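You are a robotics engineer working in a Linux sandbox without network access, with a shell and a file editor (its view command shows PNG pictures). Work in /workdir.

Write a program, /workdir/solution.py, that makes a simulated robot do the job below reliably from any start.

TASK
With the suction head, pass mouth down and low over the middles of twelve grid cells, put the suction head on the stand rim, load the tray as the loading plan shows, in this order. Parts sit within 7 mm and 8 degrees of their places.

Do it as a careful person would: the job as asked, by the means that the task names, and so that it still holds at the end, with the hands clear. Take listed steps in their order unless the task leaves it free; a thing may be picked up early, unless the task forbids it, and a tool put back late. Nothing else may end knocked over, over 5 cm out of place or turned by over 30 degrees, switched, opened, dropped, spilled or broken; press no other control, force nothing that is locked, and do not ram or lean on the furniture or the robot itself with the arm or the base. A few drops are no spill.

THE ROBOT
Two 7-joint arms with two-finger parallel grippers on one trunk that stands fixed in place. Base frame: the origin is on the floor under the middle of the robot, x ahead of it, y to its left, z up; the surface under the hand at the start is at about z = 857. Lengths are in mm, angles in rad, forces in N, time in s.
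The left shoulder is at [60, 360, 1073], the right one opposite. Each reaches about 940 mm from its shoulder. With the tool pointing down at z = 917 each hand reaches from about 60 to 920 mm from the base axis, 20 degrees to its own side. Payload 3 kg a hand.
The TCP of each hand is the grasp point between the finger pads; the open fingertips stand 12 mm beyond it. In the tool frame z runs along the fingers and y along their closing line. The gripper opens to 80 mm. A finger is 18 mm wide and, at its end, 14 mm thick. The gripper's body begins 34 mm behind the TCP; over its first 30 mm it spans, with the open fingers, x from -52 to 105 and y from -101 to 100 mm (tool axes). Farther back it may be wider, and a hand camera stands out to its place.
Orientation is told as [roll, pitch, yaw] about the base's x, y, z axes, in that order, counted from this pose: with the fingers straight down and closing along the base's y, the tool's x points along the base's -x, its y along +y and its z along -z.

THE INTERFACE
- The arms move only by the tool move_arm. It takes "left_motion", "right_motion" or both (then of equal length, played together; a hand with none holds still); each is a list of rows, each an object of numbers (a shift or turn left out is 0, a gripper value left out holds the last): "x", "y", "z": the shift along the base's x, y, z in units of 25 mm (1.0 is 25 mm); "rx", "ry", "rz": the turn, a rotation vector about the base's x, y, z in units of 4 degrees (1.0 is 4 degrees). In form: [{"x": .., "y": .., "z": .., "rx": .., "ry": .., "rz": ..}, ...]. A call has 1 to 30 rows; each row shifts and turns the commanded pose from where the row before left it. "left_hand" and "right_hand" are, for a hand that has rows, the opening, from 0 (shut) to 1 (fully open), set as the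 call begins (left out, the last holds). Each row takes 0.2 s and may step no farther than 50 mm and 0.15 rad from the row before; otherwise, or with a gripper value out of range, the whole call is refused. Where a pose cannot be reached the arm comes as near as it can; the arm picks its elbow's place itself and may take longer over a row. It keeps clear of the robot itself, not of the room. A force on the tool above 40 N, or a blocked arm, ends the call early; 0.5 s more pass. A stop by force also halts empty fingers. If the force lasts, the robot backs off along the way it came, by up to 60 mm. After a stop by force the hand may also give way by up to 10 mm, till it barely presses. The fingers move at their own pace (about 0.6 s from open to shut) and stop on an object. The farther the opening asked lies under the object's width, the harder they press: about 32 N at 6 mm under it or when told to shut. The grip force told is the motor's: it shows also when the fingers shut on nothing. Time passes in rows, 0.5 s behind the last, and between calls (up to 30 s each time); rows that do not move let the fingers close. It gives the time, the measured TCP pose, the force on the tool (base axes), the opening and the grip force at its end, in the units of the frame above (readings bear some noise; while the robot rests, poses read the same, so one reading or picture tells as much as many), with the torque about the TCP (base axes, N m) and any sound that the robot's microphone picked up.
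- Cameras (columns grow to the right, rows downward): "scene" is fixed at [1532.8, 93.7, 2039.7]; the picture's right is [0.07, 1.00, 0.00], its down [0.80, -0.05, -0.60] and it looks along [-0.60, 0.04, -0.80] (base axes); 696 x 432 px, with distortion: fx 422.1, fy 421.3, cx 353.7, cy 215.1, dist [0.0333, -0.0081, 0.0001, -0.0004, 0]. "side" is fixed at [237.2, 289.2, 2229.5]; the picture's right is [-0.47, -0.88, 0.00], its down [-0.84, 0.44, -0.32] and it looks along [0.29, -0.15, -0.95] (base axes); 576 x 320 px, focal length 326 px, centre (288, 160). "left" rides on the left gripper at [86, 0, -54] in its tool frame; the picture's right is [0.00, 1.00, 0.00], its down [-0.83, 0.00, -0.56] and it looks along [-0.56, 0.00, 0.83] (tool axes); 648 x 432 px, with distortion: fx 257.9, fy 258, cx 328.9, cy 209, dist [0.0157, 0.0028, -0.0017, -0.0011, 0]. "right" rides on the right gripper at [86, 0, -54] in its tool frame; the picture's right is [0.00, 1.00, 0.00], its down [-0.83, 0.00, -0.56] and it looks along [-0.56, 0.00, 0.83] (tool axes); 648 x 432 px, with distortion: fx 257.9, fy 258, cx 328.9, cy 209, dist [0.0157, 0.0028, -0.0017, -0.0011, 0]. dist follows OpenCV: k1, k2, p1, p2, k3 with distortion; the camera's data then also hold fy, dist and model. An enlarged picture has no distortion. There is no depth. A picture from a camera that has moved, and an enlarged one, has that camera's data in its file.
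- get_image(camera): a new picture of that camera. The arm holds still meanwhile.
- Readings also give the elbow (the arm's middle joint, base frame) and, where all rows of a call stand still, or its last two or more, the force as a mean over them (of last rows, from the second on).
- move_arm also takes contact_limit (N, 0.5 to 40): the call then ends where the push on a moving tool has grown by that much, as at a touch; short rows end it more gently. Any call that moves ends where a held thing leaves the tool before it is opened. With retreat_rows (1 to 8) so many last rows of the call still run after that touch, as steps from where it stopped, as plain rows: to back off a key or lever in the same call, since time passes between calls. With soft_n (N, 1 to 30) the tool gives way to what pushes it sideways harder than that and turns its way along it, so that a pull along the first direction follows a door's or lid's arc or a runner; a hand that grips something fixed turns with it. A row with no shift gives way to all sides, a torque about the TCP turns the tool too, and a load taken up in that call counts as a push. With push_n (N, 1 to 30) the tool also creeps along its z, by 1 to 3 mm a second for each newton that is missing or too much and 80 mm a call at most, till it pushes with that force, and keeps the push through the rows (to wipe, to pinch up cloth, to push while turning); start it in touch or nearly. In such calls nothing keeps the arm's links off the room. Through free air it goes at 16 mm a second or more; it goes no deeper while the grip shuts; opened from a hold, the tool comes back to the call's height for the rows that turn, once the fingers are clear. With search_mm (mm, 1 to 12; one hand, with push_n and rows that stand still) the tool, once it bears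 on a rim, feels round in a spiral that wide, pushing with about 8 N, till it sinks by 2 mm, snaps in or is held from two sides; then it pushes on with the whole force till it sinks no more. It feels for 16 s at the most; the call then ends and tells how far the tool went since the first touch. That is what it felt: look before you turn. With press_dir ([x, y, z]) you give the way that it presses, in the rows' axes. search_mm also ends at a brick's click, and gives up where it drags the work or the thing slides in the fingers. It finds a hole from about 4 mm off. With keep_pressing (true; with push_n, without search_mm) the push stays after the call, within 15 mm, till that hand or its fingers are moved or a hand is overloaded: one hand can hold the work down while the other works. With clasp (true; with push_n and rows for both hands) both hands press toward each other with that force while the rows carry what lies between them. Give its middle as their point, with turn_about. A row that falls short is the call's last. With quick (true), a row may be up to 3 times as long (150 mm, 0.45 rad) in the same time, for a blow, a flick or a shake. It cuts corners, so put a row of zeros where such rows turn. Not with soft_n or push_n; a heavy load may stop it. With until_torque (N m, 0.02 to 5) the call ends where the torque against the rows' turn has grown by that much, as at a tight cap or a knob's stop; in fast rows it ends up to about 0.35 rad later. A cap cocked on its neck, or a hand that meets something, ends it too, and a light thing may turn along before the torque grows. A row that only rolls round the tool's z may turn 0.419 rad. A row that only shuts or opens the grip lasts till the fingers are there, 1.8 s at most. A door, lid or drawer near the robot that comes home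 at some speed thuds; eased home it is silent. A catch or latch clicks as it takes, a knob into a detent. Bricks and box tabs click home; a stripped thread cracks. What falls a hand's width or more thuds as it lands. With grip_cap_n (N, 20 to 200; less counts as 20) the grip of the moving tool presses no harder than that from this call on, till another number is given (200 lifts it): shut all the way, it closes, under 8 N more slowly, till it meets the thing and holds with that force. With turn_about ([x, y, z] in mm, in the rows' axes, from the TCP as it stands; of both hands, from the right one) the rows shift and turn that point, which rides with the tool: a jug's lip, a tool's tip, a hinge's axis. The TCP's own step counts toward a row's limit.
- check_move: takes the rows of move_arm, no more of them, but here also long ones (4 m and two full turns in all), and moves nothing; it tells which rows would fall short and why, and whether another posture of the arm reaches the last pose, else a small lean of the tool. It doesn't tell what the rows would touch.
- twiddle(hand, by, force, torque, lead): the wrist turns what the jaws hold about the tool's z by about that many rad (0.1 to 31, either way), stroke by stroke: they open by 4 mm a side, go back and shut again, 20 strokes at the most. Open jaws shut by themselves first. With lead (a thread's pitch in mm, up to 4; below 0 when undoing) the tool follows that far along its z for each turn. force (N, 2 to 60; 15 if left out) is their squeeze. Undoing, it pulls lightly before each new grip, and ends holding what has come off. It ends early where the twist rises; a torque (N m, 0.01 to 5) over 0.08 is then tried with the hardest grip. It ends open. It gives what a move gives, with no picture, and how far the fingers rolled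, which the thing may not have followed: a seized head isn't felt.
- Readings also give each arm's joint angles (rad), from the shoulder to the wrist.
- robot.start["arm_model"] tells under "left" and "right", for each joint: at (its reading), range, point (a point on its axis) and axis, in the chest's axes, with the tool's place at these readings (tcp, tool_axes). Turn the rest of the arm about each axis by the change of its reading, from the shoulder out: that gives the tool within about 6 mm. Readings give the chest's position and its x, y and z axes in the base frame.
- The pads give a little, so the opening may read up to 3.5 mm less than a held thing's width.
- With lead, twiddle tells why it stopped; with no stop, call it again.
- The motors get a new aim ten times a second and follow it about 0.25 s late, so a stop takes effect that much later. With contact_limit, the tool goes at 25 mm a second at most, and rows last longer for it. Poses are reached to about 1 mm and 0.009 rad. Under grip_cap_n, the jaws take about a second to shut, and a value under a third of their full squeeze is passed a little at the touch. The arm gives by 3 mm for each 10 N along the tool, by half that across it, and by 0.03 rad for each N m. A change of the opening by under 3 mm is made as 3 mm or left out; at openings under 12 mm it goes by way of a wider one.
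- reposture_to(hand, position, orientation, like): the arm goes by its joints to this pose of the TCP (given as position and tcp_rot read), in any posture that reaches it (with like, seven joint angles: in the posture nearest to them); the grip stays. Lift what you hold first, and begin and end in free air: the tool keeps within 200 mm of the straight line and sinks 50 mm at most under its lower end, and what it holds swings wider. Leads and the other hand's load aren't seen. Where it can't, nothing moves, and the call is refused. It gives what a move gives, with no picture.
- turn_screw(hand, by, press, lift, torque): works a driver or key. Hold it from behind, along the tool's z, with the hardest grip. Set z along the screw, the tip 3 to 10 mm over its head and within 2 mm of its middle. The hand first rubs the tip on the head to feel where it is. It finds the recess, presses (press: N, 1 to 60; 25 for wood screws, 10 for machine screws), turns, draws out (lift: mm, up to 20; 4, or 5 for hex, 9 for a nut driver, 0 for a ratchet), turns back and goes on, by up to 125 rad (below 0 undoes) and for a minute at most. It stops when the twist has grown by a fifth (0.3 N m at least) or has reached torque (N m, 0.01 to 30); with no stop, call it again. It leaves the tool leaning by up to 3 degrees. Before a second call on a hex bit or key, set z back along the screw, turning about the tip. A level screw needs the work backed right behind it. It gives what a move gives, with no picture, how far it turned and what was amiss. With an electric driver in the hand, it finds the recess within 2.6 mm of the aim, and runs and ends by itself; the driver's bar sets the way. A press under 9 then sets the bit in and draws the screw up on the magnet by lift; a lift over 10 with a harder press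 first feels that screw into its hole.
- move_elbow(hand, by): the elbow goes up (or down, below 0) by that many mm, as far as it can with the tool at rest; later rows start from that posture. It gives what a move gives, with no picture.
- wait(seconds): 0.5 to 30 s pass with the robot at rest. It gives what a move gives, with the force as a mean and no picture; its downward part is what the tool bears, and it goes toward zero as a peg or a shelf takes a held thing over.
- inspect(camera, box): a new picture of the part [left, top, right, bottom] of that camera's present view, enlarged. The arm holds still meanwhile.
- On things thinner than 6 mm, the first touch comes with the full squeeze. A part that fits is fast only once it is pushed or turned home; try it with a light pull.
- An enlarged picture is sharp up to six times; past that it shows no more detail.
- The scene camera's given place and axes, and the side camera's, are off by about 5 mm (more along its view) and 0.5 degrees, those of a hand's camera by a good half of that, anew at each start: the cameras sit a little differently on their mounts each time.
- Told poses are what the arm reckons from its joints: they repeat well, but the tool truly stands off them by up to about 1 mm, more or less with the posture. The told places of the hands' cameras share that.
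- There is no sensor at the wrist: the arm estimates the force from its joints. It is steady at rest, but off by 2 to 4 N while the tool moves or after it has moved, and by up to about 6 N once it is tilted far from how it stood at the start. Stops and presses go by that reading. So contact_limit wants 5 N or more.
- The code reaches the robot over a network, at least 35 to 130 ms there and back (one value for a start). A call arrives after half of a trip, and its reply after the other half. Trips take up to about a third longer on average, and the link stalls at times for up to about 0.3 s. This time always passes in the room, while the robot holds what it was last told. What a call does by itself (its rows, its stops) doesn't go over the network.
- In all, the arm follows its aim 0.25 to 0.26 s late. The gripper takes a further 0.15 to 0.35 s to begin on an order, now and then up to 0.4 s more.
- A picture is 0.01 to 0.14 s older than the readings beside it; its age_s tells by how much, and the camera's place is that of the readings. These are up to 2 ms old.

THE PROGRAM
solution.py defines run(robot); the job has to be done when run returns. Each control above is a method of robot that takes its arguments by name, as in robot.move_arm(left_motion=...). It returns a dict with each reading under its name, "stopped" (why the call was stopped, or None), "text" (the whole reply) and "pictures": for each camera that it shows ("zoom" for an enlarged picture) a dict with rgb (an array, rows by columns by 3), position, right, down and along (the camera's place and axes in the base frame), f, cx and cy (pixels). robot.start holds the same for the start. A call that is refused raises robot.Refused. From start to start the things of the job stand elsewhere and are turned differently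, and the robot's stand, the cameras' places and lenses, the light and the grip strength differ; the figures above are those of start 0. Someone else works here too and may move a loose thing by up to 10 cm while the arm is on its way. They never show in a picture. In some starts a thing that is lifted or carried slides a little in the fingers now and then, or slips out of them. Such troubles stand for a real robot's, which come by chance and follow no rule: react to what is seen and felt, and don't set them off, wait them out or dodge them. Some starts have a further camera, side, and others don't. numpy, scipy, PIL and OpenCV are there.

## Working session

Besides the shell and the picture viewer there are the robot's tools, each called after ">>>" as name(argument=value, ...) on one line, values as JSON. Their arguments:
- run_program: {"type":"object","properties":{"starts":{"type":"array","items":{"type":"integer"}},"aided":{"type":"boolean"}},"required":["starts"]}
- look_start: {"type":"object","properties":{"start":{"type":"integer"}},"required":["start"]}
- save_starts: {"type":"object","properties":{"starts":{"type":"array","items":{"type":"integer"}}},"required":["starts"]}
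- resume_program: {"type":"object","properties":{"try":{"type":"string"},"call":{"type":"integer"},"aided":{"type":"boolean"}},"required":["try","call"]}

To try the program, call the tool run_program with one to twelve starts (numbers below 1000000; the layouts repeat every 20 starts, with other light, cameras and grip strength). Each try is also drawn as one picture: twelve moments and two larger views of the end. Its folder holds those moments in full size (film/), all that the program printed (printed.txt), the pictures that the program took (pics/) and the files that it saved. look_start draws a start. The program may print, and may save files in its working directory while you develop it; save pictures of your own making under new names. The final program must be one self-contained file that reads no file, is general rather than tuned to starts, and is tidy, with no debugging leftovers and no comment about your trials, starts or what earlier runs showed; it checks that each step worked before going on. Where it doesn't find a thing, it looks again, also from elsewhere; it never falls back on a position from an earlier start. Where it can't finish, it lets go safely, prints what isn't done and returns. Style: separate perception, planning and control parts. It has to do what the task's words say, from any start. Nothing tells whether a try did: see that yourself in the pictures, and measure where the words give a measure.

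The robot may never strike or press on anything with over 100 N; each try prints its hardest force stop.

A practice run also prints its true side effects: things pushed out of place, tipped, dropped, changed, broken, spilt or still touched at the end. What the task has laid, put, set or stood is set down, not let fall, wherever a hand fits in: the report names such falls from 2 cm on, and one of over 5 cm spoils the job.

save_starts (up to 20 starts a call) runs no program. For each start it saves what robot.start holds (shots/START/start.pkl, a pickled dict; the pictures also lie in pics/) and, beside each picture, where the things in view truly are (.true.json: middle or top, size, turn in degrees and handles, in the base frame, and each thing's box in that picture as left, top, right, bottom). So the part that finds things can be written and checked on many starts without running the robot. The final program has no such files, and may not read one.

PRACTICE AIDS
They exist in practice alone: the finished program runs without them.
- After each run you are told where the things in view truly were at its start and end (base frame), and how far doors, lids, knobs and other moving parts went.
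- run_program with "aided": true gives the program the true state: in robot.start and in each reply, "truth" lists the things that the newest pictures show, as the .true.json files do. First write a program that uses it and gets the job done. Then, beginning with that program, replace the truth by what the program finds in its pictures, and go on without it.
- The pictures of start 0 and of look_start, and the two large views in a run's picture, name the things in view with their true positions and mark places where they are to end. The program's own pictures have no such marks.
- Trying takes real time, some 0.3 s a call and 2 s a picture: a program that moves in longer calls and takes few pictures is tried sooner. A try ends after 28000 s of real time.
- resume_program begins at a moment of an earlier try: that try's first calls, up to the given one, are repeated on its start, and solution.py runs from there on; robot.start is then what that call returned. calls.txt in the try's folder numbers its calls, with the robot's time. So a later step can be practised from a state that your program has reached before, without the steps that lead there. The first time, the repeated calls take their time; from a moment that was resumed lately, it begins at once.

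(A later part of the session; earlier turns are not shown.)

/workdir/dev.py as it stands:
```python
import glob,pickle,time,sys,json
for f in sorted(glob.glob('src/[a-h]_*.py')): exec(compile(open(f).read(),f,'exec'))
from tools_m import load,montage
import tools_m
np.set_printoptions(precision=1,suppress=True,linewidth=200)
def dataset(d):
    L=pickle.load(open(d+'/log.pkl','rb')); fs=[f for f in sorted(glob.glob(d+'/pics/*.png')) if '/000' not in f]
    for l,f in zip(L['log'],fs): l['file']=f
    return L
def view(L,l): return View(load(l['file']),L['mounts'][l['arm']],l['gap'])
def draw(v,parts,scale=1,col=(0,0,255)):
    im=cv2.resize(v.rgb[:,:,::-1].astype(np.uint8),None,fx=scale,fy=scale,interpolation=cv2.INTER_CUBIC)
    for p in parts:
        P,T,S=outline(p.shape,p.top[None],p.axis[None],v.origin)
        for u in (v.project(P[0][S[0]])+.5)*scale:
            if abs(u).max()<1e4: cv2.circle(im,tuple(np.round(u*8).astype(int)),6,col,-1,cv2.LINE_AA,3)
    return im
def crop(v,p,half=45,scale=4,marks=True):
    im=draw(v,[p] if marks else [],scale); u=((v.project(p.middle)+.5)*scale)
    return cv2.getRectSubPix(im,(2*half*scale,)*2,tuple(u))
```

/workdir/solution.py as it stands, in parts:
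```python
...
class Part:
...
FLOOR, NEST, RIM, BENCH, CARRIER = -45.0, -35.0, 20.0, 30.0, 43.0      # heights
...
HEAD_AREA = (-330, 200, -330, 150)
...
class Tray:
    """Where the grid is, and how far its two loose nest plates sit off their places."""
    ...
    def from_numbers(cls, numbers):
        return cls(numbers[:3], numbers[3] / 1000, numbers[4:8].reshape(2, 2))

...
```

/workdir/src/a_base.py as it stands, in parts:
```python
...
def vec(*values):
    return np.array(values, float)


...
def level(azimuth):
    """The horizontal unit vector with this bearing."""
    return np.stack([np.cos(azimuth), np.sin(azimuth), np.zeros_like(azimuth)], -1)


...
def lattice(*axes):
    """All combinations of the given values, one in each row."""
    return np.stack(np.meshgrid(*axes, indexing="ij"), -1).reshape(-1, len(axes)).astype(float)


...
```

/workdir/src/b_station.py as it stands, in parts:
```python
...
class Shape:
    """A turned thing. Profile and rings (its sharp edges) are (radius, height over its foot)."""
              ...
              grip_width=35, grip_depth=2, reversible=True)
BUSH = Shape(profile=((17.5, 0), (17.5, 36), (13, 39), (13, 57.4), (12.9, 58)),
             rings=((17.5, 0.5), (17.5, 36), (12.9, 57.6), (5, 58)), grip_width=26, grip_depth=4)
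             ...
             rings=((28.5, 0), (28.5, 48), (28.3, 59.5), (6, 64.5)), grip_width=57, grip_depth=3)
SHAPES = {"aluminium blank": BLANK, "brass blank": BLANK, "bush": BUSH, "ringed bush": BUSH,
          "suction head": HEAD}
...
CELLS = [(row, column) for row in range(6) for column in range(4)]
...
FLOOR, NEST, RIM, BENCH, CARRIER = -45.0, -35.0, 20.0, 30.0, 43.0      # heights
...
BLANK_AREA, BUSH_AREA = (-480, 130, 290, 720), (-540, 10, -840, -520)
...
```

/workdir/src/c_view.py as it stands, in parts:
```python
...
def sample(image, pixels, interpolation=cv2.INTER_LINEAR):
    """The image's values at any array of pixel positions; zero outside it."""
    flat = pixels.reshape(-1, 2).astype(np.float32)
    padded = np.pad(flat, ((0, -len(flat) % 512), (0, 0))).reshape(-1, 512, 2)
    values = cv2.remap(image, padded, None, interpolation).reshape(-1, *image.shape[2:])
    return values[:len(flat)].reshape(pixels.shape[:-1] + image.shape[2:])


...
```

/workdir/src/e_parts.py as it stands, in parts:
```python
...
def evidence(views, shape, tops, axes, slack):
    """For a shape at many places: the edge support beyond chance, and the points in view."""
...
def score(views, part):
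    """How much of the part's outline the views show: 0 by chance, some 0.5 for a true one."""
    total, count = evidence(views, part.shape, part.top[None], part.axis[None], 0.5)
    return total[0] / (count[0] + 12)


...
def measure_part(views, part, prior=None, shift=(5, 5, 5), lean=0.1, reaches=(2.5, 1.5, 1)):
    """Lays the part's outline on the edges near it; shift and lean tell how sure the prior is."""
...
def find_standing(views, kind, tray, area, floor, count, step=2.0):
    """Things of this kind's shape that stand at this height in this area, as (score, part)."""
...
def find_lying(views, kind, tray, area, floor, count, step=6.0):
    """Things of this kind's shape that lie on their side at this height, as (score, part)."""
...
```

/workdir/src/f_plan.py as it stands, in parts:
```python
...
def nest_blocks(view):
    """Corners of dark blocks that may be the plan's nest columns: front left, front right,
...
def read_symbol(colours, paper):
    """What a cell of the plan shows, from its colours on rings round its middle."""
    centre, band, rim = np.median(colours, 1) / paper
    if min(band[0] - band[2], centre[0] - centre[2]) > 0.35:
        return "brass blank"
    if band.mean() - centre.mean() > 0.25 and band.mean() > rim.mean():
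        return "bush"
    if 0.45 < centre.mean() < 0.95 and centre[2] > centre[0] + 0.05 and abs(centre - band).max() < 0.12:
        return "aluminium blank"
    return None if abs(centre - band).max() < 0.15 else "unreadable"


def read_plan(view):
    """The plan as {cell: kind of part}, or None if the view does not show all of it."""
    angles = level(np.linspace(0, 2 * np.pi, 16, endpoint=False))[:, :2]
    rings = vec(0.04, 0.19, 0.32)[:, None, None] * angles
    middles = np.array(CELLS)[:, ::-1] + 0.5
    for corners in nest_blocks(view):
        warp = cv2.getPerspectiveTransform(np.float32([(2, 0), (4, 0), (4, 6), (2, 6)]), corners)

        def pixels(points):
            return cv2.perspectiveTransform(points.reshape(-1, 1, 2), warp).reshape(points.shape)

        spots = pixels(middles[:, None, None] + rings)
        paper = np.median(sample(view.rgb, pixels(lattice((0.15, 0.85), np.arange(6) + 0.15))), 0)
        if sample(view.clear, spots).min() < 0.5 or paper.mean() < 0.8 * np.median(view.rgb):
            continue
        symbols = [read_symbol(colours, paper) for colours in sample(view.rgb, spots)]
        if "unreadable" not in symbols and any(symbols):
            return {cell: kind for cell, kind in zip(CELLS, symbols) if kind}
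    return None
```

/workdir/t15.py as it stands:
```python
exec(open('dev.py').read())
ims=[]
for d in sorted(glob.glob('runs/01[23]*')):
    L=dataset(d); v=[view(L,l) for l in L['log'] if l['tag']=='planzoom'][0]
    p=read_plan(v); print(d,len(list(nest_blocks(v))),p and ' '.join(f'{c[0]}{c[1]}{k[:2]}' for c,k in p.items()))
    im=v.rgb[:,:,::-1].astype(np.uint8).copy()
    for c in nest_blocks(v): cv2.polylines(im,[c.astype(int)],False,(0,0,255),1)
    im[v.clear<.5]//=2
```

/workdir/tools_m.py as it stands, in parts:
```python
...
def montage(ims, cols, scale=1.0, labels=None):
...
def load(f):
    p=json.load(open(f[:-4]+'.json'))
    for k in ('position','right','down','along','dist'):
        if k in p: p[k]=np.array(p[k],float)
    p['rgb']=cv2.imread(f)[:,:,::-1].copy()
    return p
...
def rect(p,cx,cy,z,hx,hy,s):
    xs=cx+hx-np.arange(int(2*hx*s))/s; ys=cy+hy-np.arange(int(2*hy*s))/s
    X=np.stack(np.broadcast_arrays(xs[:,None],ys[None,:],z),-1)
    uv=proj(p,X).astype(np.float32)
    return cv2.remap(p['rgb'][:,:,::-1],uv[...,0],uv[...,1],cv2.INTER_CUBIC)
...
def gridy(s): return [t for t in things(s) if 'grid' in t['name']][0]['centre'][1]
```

View /workdir/v/a.png

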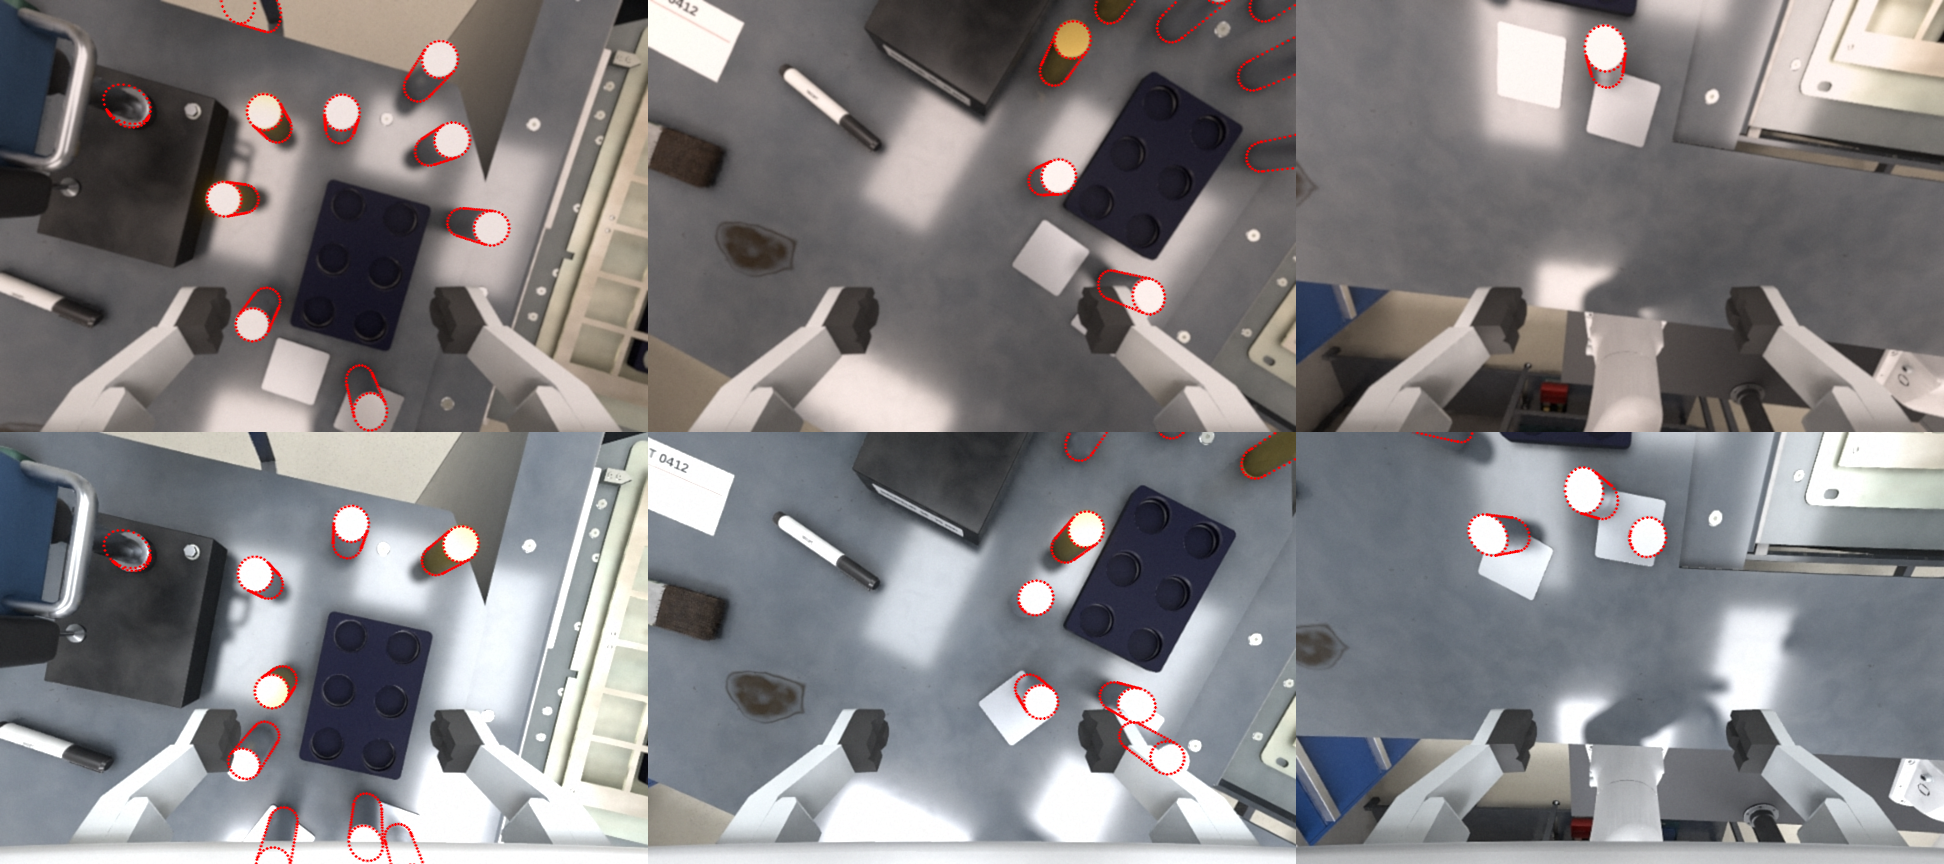

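```bash
cd /workdir; python - <<'E'
exec(open('dev.py').read())
np.set_printoptions(precision=2)
angles = level(np.linspace(0, 2 * np.pi, 16, endpoint=False))[:, :2]
rings = vec(0.04, 0.19, 0.32)[:, None, None] * angles
middles = np.array(CELLS)[:, ::-1] + 0.5
for d in sorted(glob.glob('runs/01[23]*')):
  L=dataset(d); v=[view(L,l) for l in L['log'] if l['tag']=='planzoom'][0]
  c=next(nest_blocks(v))
  warp = cv2.getPerspectiveTransform(np.float32([(2, 0), (4, 0), (4, 6), (2, 6)]), c)
  px=lambda p: cv2.perspectiveTransform(p.reshape(-1, 1, 2), warp).reshape(p.shape)
  paper = np.median(sample(v.rgb, px(lattice((0.15, 0.85), np.arange(6) + 0.15))), 0)
  C=np.median(sample(v.rgb,px(middles[:, None, None] + rings)),2)/paper
  print(d,paper,' '.join(f"\n   {CELLS[k]} {C[k].ravel()}" for k in (0,1,2,14,23)) if d[-2:] in('30','t4') else C[2].ravel())
E
```

```text
runs/012_start4 [179.25 176.44 177.77] 
   (0, 0) [1.24 1.24 1.24 1.24 1.23 1.24 1.24 1.24 1.24] 
   (0, 1) [1.16 0.89 0.31 1.17 0.89 0.32 1.17 0.91 0.64] 
   (0, 2) [0.93 0.98 1.08 0.93 0.97 1.07 0.85 0.89 0.97] 
   (3, 2) [0.48 0.49 0.54 1.16 1.19 1.23 0.85 0.9  0.98] 
   (5, 3) [0.41 0.42 0.48 0.42 0.43 0.48 0.42 0.43 0.49]
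runs/013_start23 [187.63 172.04 159.19] [0.91 0.96 1.06 0.9  0.96 1.06 0.75 0.8  0.88]
runs/013_start26 [207.54 214.76 218.6 ] [0.72 0.76 0.83 0.73 0.77 0.85 0.61 0.64 0.7 ]
runs/013_start27 [221.92 213.93 199.42] [0.72 0.76 0.83 0.72 0.76 0.83 0.61 0.64 0.7 ]
runs/013_start30 [161.4  163.67 163.79] 
   (0, 0) [1.34 1.33 1.32 1.34 1.33 1.32 1.35 1.34 1.33] 
   (0, 1) [1.24 0.95 0.33 1.23 0.94 0.34 1.27 0.98 0.61] 
   (0, 2) [0.98 1.03 1.14 0.99 1.04 1.14 0.85 0.89 0.98] 
   (3, 2) [0.47 0.49 0.55 1.11 1.13 1.19 0.87 0.91 0.99] 
   (5, 3) [0.44 0.45 0.51 0.43 0.44 0.51 0.44 0.45 0.51]
runs/013_start33 [226.34 227.41 223.75] [0.81 0.85 0.93 0.81 0.85 0.93 0.69 0.73 0.8 ]
runs/013_start38 [176.02 173.07 171.69] [0.77 0.81 0.9  0.77 0.81 0.9  0.67 0.7  0.78]
runs/013_start39 [198.32 204.21 202.34] [0.74 0.78 0.87 0.75 0.79 0.88 0.68 0.71 0.79]
```

```bash
cd /workdir; python - <<'E'
s=open('src/f_plan.py').read()
s=s.replace("pixels(lattice((0.15, 0.85), np.arange(6) + 0.15))), 0)","pixels(lattice(np.linspace(0, 2, 15), np.linspace(0, 6, 41)))), 0)")
s=s.replace("0.45 < centre.mean() < 0.95 and centre[2] > centre[0] + 0.05","0.55 < centre.mean() < 0.95 and centre[2] > centre[0] + 0.05")
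open('src/f_plan.py','w').write(s)
E
python t15.py
ls runs/00[2-9]*/pics runs/01[01]*/pics | grep -c png; grep -l head runs/00*/solution.py | head; python - <<'E'
exec(open('dev.py').read())
ims=[]
for d in ['runs/012_start4']:
    L=dataset(d); tray=Tray.from_numbers(L['trays']['right'])
    V=[view(L,l) for l in L['log'] if l['tag'] in('cal','head') and l['arm']=='right'][1:4]
    p=Part('suction head',vec(793,-19+30,868),vec(0,1,0))
    ims+=[crop(v,p,45,6,False) for v in V]
for d in ['runs/013_start33']:
    L=dataset(d); tray=Tray.from_numbers(L['trays']['right'])
    V=[view(L,l) for l in L['log'] if l['tag'] in('cal','head') and l['arm']=='right'][1:5]
    p=find_standing(V,'suction head',tray,HEAD_AREA,RIM,1)[0][1]
    ims+=[crop(v,p,45,6,False) for v in V[:3]]
cv2.imwrite('v/a.png',montage(ims,3,1))
E
```

```text
runs/012_start4 7 01br 02al 03al 11br 12al 13al 22al 23al 32bu 33bu 43bu
runs/013_start23 7 01br 02al 03al 11br 12al 13al 22al 23al 32bu 33bu 43bu
runs/013_start26 7 01br 02al 03al 11br 12al 13al 22al 23al 32bu 33bu 43bu
runs/013_start27 8 01br 02al 03al 11br 12al 13al 22al 23al 32bu 33bu 43bu
runs/013_start30 6 01br 02al 03al 11br 12al 13al 22al 23al 32bu 33bu 43bu
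runs/013_start33 6 01br 02al 03al 11br 12al 13al 22al 23al 32bu 33bu 43bu
runs/013_start38 8 01br 02al 03al 11br 12al 13al 22al 23al 32bu 33bu 43bu
runs/013_start39 7 01br 02al 03al 11br 12al 13al 22al 23al 32bu 33bu 43bu
282
```

View /workdir/v/a.png

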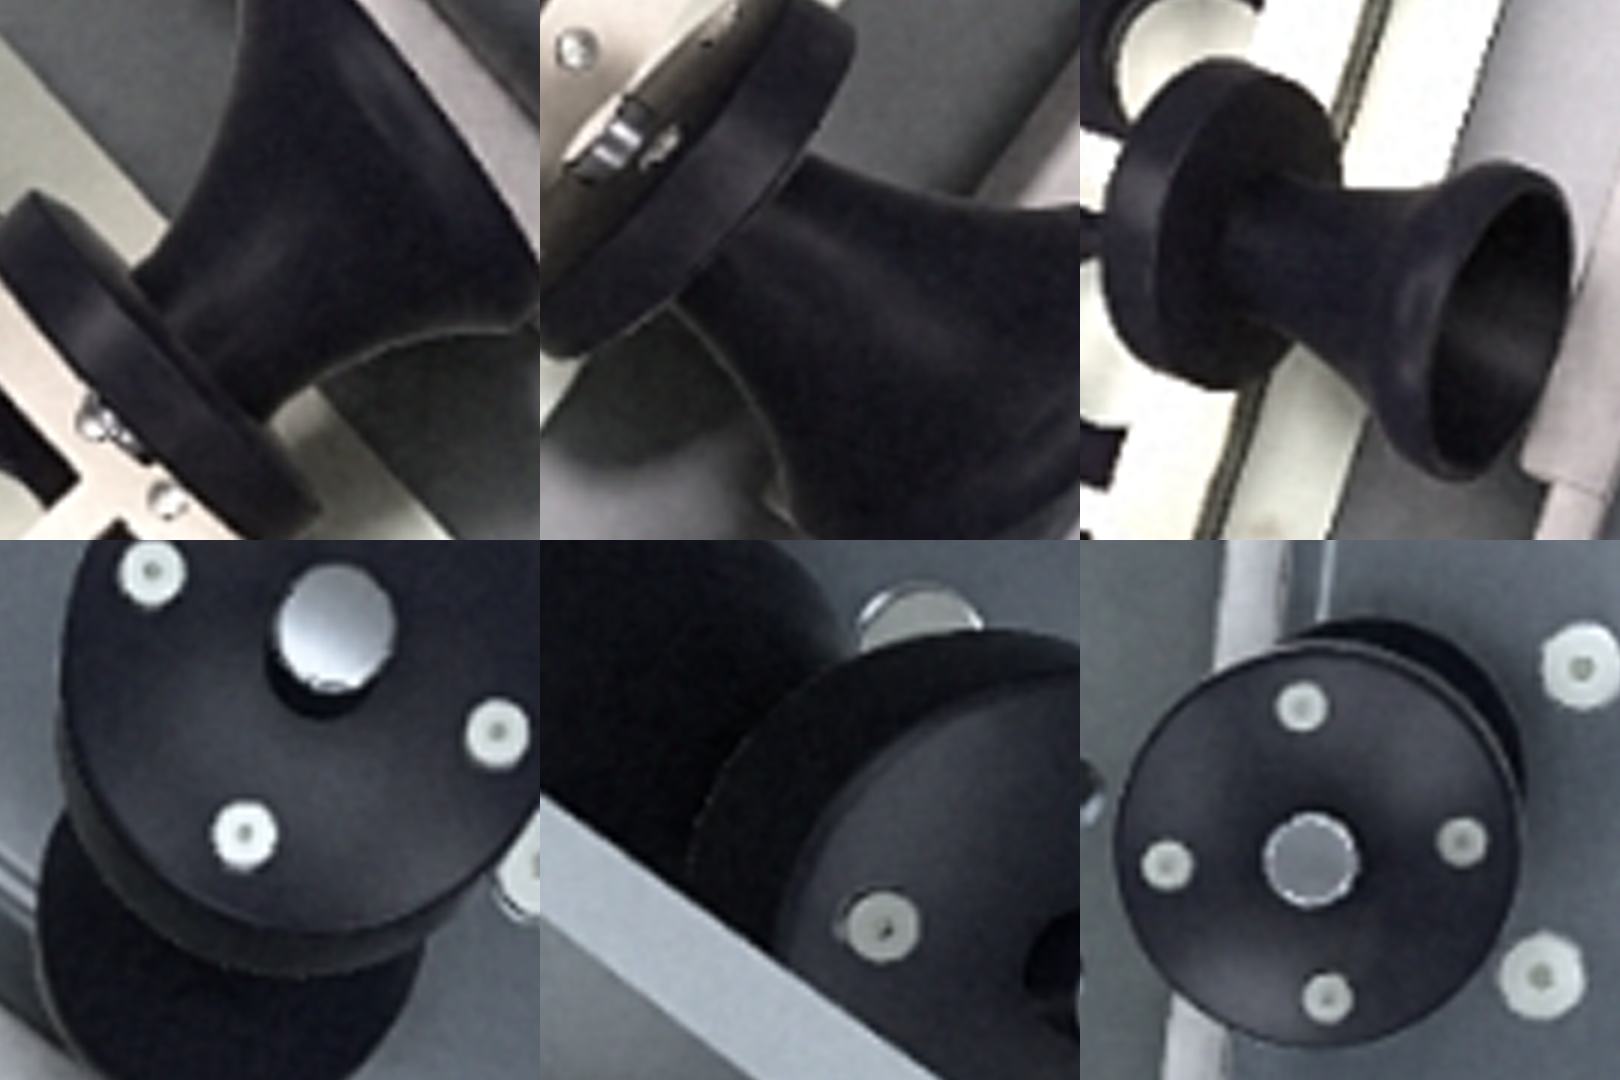

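```bash
cd /workdir; cat > t16.py <<'E'
exec(open('dev.py').read())
np.set_printoptions(precision=1)
def fitshape(kind,mk,x0,data,rounds=3):
    x=np.array(x0,float)
    for r in range(rounds):
        SHAPES[kind]=mk(x)
        data=[(V,measure_part(V,p,None,(3,3,3),.05)) for V,p in data]
        def f(x):
            s=mk(x); t=0
            for V,p in data:
                a,c=evidence(V,s,p.top[None],p.axis[None],0.5 if r else 1.0); t+=a[0]/c[0]*len(V)
            return t
        for k in range(len(x)):
            ds=np.arange(-3,3.1,.3)/(1+r); e=[f(x+d*np.eye(len(x))[k]) for d in ds]; x[k]+=ds[int(np.argmax(e))]
        print(x,round(f(x),2))
    SHAPES[kind]=mk(x)
    return data
L=dataset('runs/012_start4'); tray=Tray.from_numbers(L['trays']['right'])
V=[view(L,l) for l in L['log'] if l['tag'] in('cal','head') and l['arm']=='right'][0:5]
p=find_lying(V[1:4],'suction head',tray,(-60,40,-220,-120),3,2)[0][1]
data=[(V,p)]; B=[]
for d in ['runs/013_start33','runs/013_start26','runs/013_start30']:
    L=dataset(d); tray=Tray.from_numbers(L['trays']['right'])
    V=[view(L,l) for l in L['log'] if l['tag'] in('cal','head') and l['arm']=='right'][0:5]
    data.append((V,find_standing(V,'suction head',tray,HEAD_AREA,RIM,1)[0][1]))
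    V=[view(L,l) for l in L['log'] if l['tag']=='bush']
    B+=[(V,p) for s,p in find_standing(V,'bush',tray,BUSH_AREA,BENCH,4)]
def mk(x):
    rm,r6,r16,r28,r40,r48,hf,rf,rt,ht,rb,hb=x
    return Shape(((rm,0),(r6,5),(r16,15),(r28,27),(r40,38),(r48,hf-.1),(rf,hf),(rf,59),(rf-.3,60)),((rm,0.3),(rf,hf),(rt,ht),(rb,hb)),57,3)
data=fitshape('suction head',mk,[27.5,27,21,15,13,12.5,49,28.5,28.3,59.5,6,64.5],data,4)
for V,p in data: print(p.top,p.foot,np.degrees(p.lean),score(V,p))
ims=[crop(v,data[0][1],70,3) for v in data[0][0][1:4]]+[crop(v,data[1][1],70,3) for v in data[1][0][1:4]]
def mk(x):
    hs,hn,rn,rt,rb,h=x
    return Shape(((17.5,0),(17.5,hs),(rn,hn),(rn,h-.6),(rn-.1,h)),((17.5,.5),(17.5,hs),(rt,h-.4),(rb,h)),26,4)
B=fitshape('bush',mk,[36,39,13,12.9,5,58],B,4)
for V,p in B[:4]: print(p.top,p.foot,np.degrees(p.lean),score(V,p))
ims+=[crop(v,B[0][1],35,6) for v in B[0][0]]
cv2.imwrite('v/a.png',montage(ims,3,1))
E
python t16.py
```

```text
[26.3 30.  21.3 14.1 13.3 14.9 49.3 28.2 28.3 59.5  6.  64.8] 11.81
[25.4 31.5 22.2 14.7 13.1 13.8 49.1 28.2 28.3 59.5  6.1 64.6] 11.31
[26.1 32.5 22.1 14.7 13.1 13.8 48.9 28.3 28.3 59.6  6.1 64.6] 11.37
[26.5 33.1 22.2 14.8 13.1 13.8 49.4 28.4 28.2 59.7  6.1 64.6] 11.43
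[793.3   9.3 864. ] [790.5 -50.1 872.3] 97.94208824613666 0.4011753164789687
[ 705.2 -242.1  919.2] [ 706.1 -242.9  859.3] 1.1385978810563955 0.5540220833568958
[ 665.6 -260.4  918.1] [ 665.9 -259.3  858.2] 1.0588887009791466 0.6022335841882531
[ 790.4 -109.6  919.9] [ 790.4 -110.   859.9] 0.34156515699826034 0.5916143776639639
[35.4 39.6 16.  12.6  5.  57.7] 20.51
[35.2 40.5 17.2 12.6  4.8 57.5] 19.98
[34.5 40.5 17.2 12.7  4.9 56.8] 20.14
[34.5 40.5 17.1 12.7  4.9 56.8] 20.13
[ 433.1 -634.3  925.7] [ 433.2 -633.7  869. ] 0.6058134709098739 0.536061274884521
[ 599.7 -723.1  928.9] [ 598.4 -723.   872.1] 1.3082105013177072 0.5035440688390515
[ 329.2 -653.3  925.6] [ 329.9 -653.3  868.8] 0.6825713164822934 0.48729556893633247
[ 512.  -607.   926.4] [ 511.9 -606.5  869.7] 0.46720485215387403 0.49475298166719694
```

View /workdir/v/a.png

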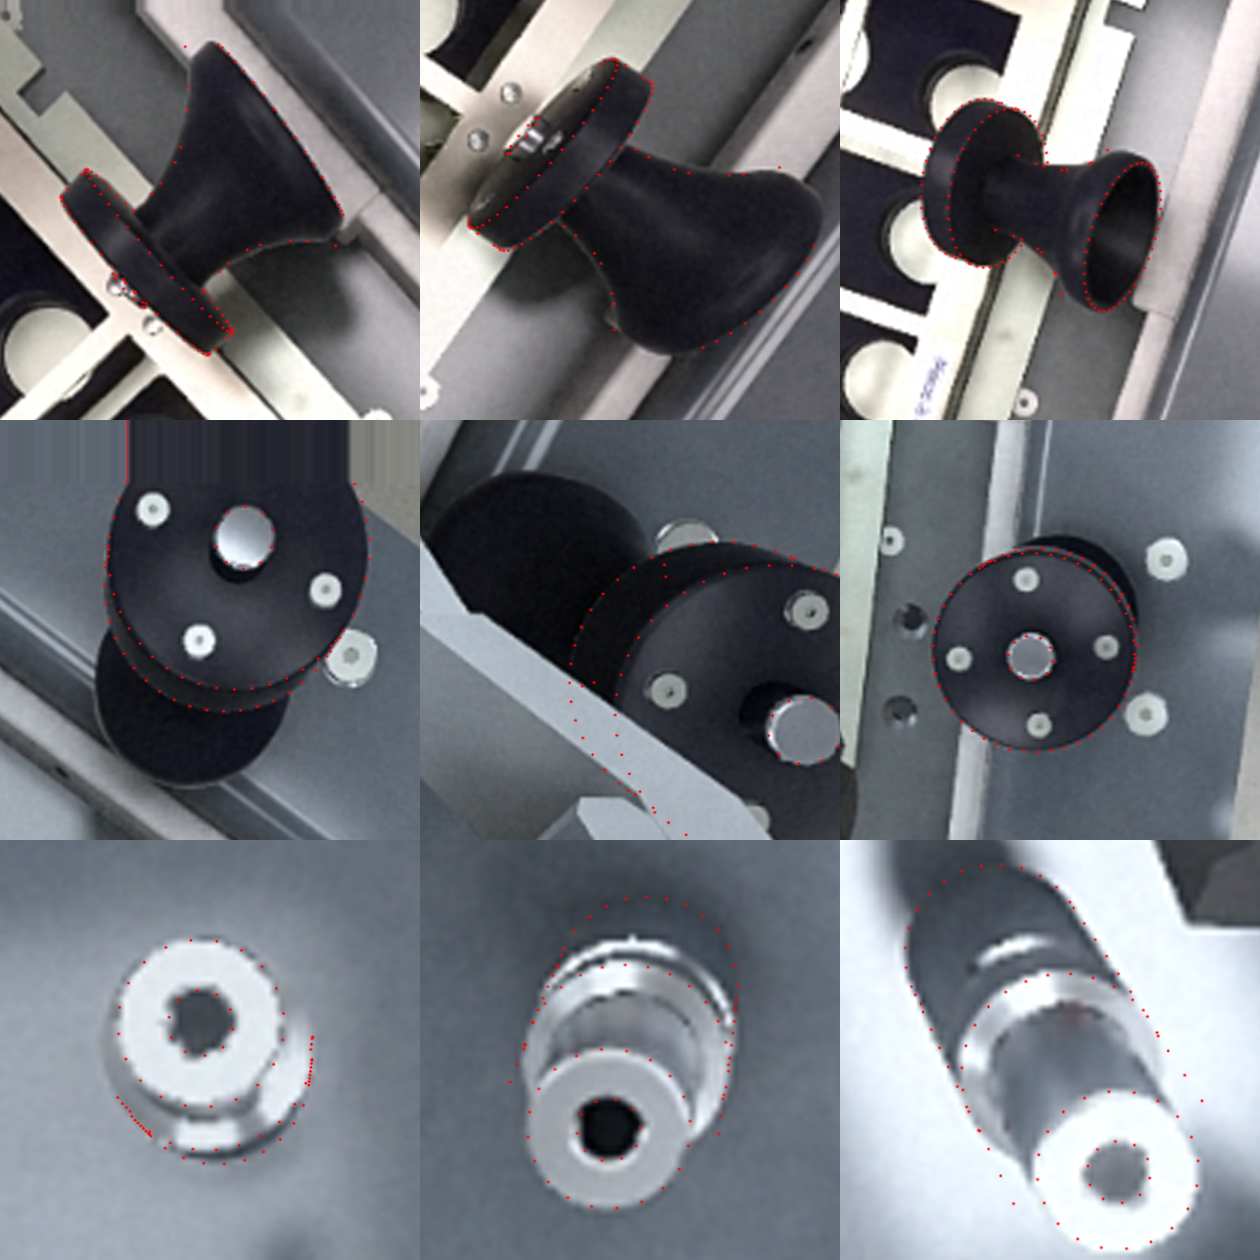

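```bash
cd /workdir; python - <<'E'
s=open('src/b_station.py').read()
a=s.index('BUSH = Shape'); b=s.index('SHAPES = ')
s=s[:a]+'''BUSH = Shape(profile=((17.5, 0), (17.5, 35.5), (12.7, 39), (12.7, 57.4), (12.6, 58)),
             rings=((17.5, 0.5), (17.5, 35.4), (12.6, 57.6), (4.9, 58)), grip_width=25.5, grip_depth=1)
HEAD = Shape(profile=((27.5, 0), (28, 4), (22, 15), (14.8, 27), (13.1, 38), (13.5, 49.2), (28.3, 49.3),
                      (28.3, 59), (28.1, 60)),
             rings=((27.9, 1.5), (28.3, 49.3), (28.2, 59.6), (6.1, 64.6)), grip_width=56.5, grip_depth=3)
'''+s[b:]
open('src/b_station.py','w').write(s)
E
grep -n -i "bush" body.py | head; python - <<'E'
from tools_m import *
p=load('shots/4/pics/000_scene.png'); q=load('shots/18/pics/000_scene.png')
cv2.imwrite('v/a.png',montage([rect(p,680,gridy(4),870,480,1000,.8),rect(q,680,gridy(18),870,480,1000,.8)],1))
E
```

```text
(no output)
```

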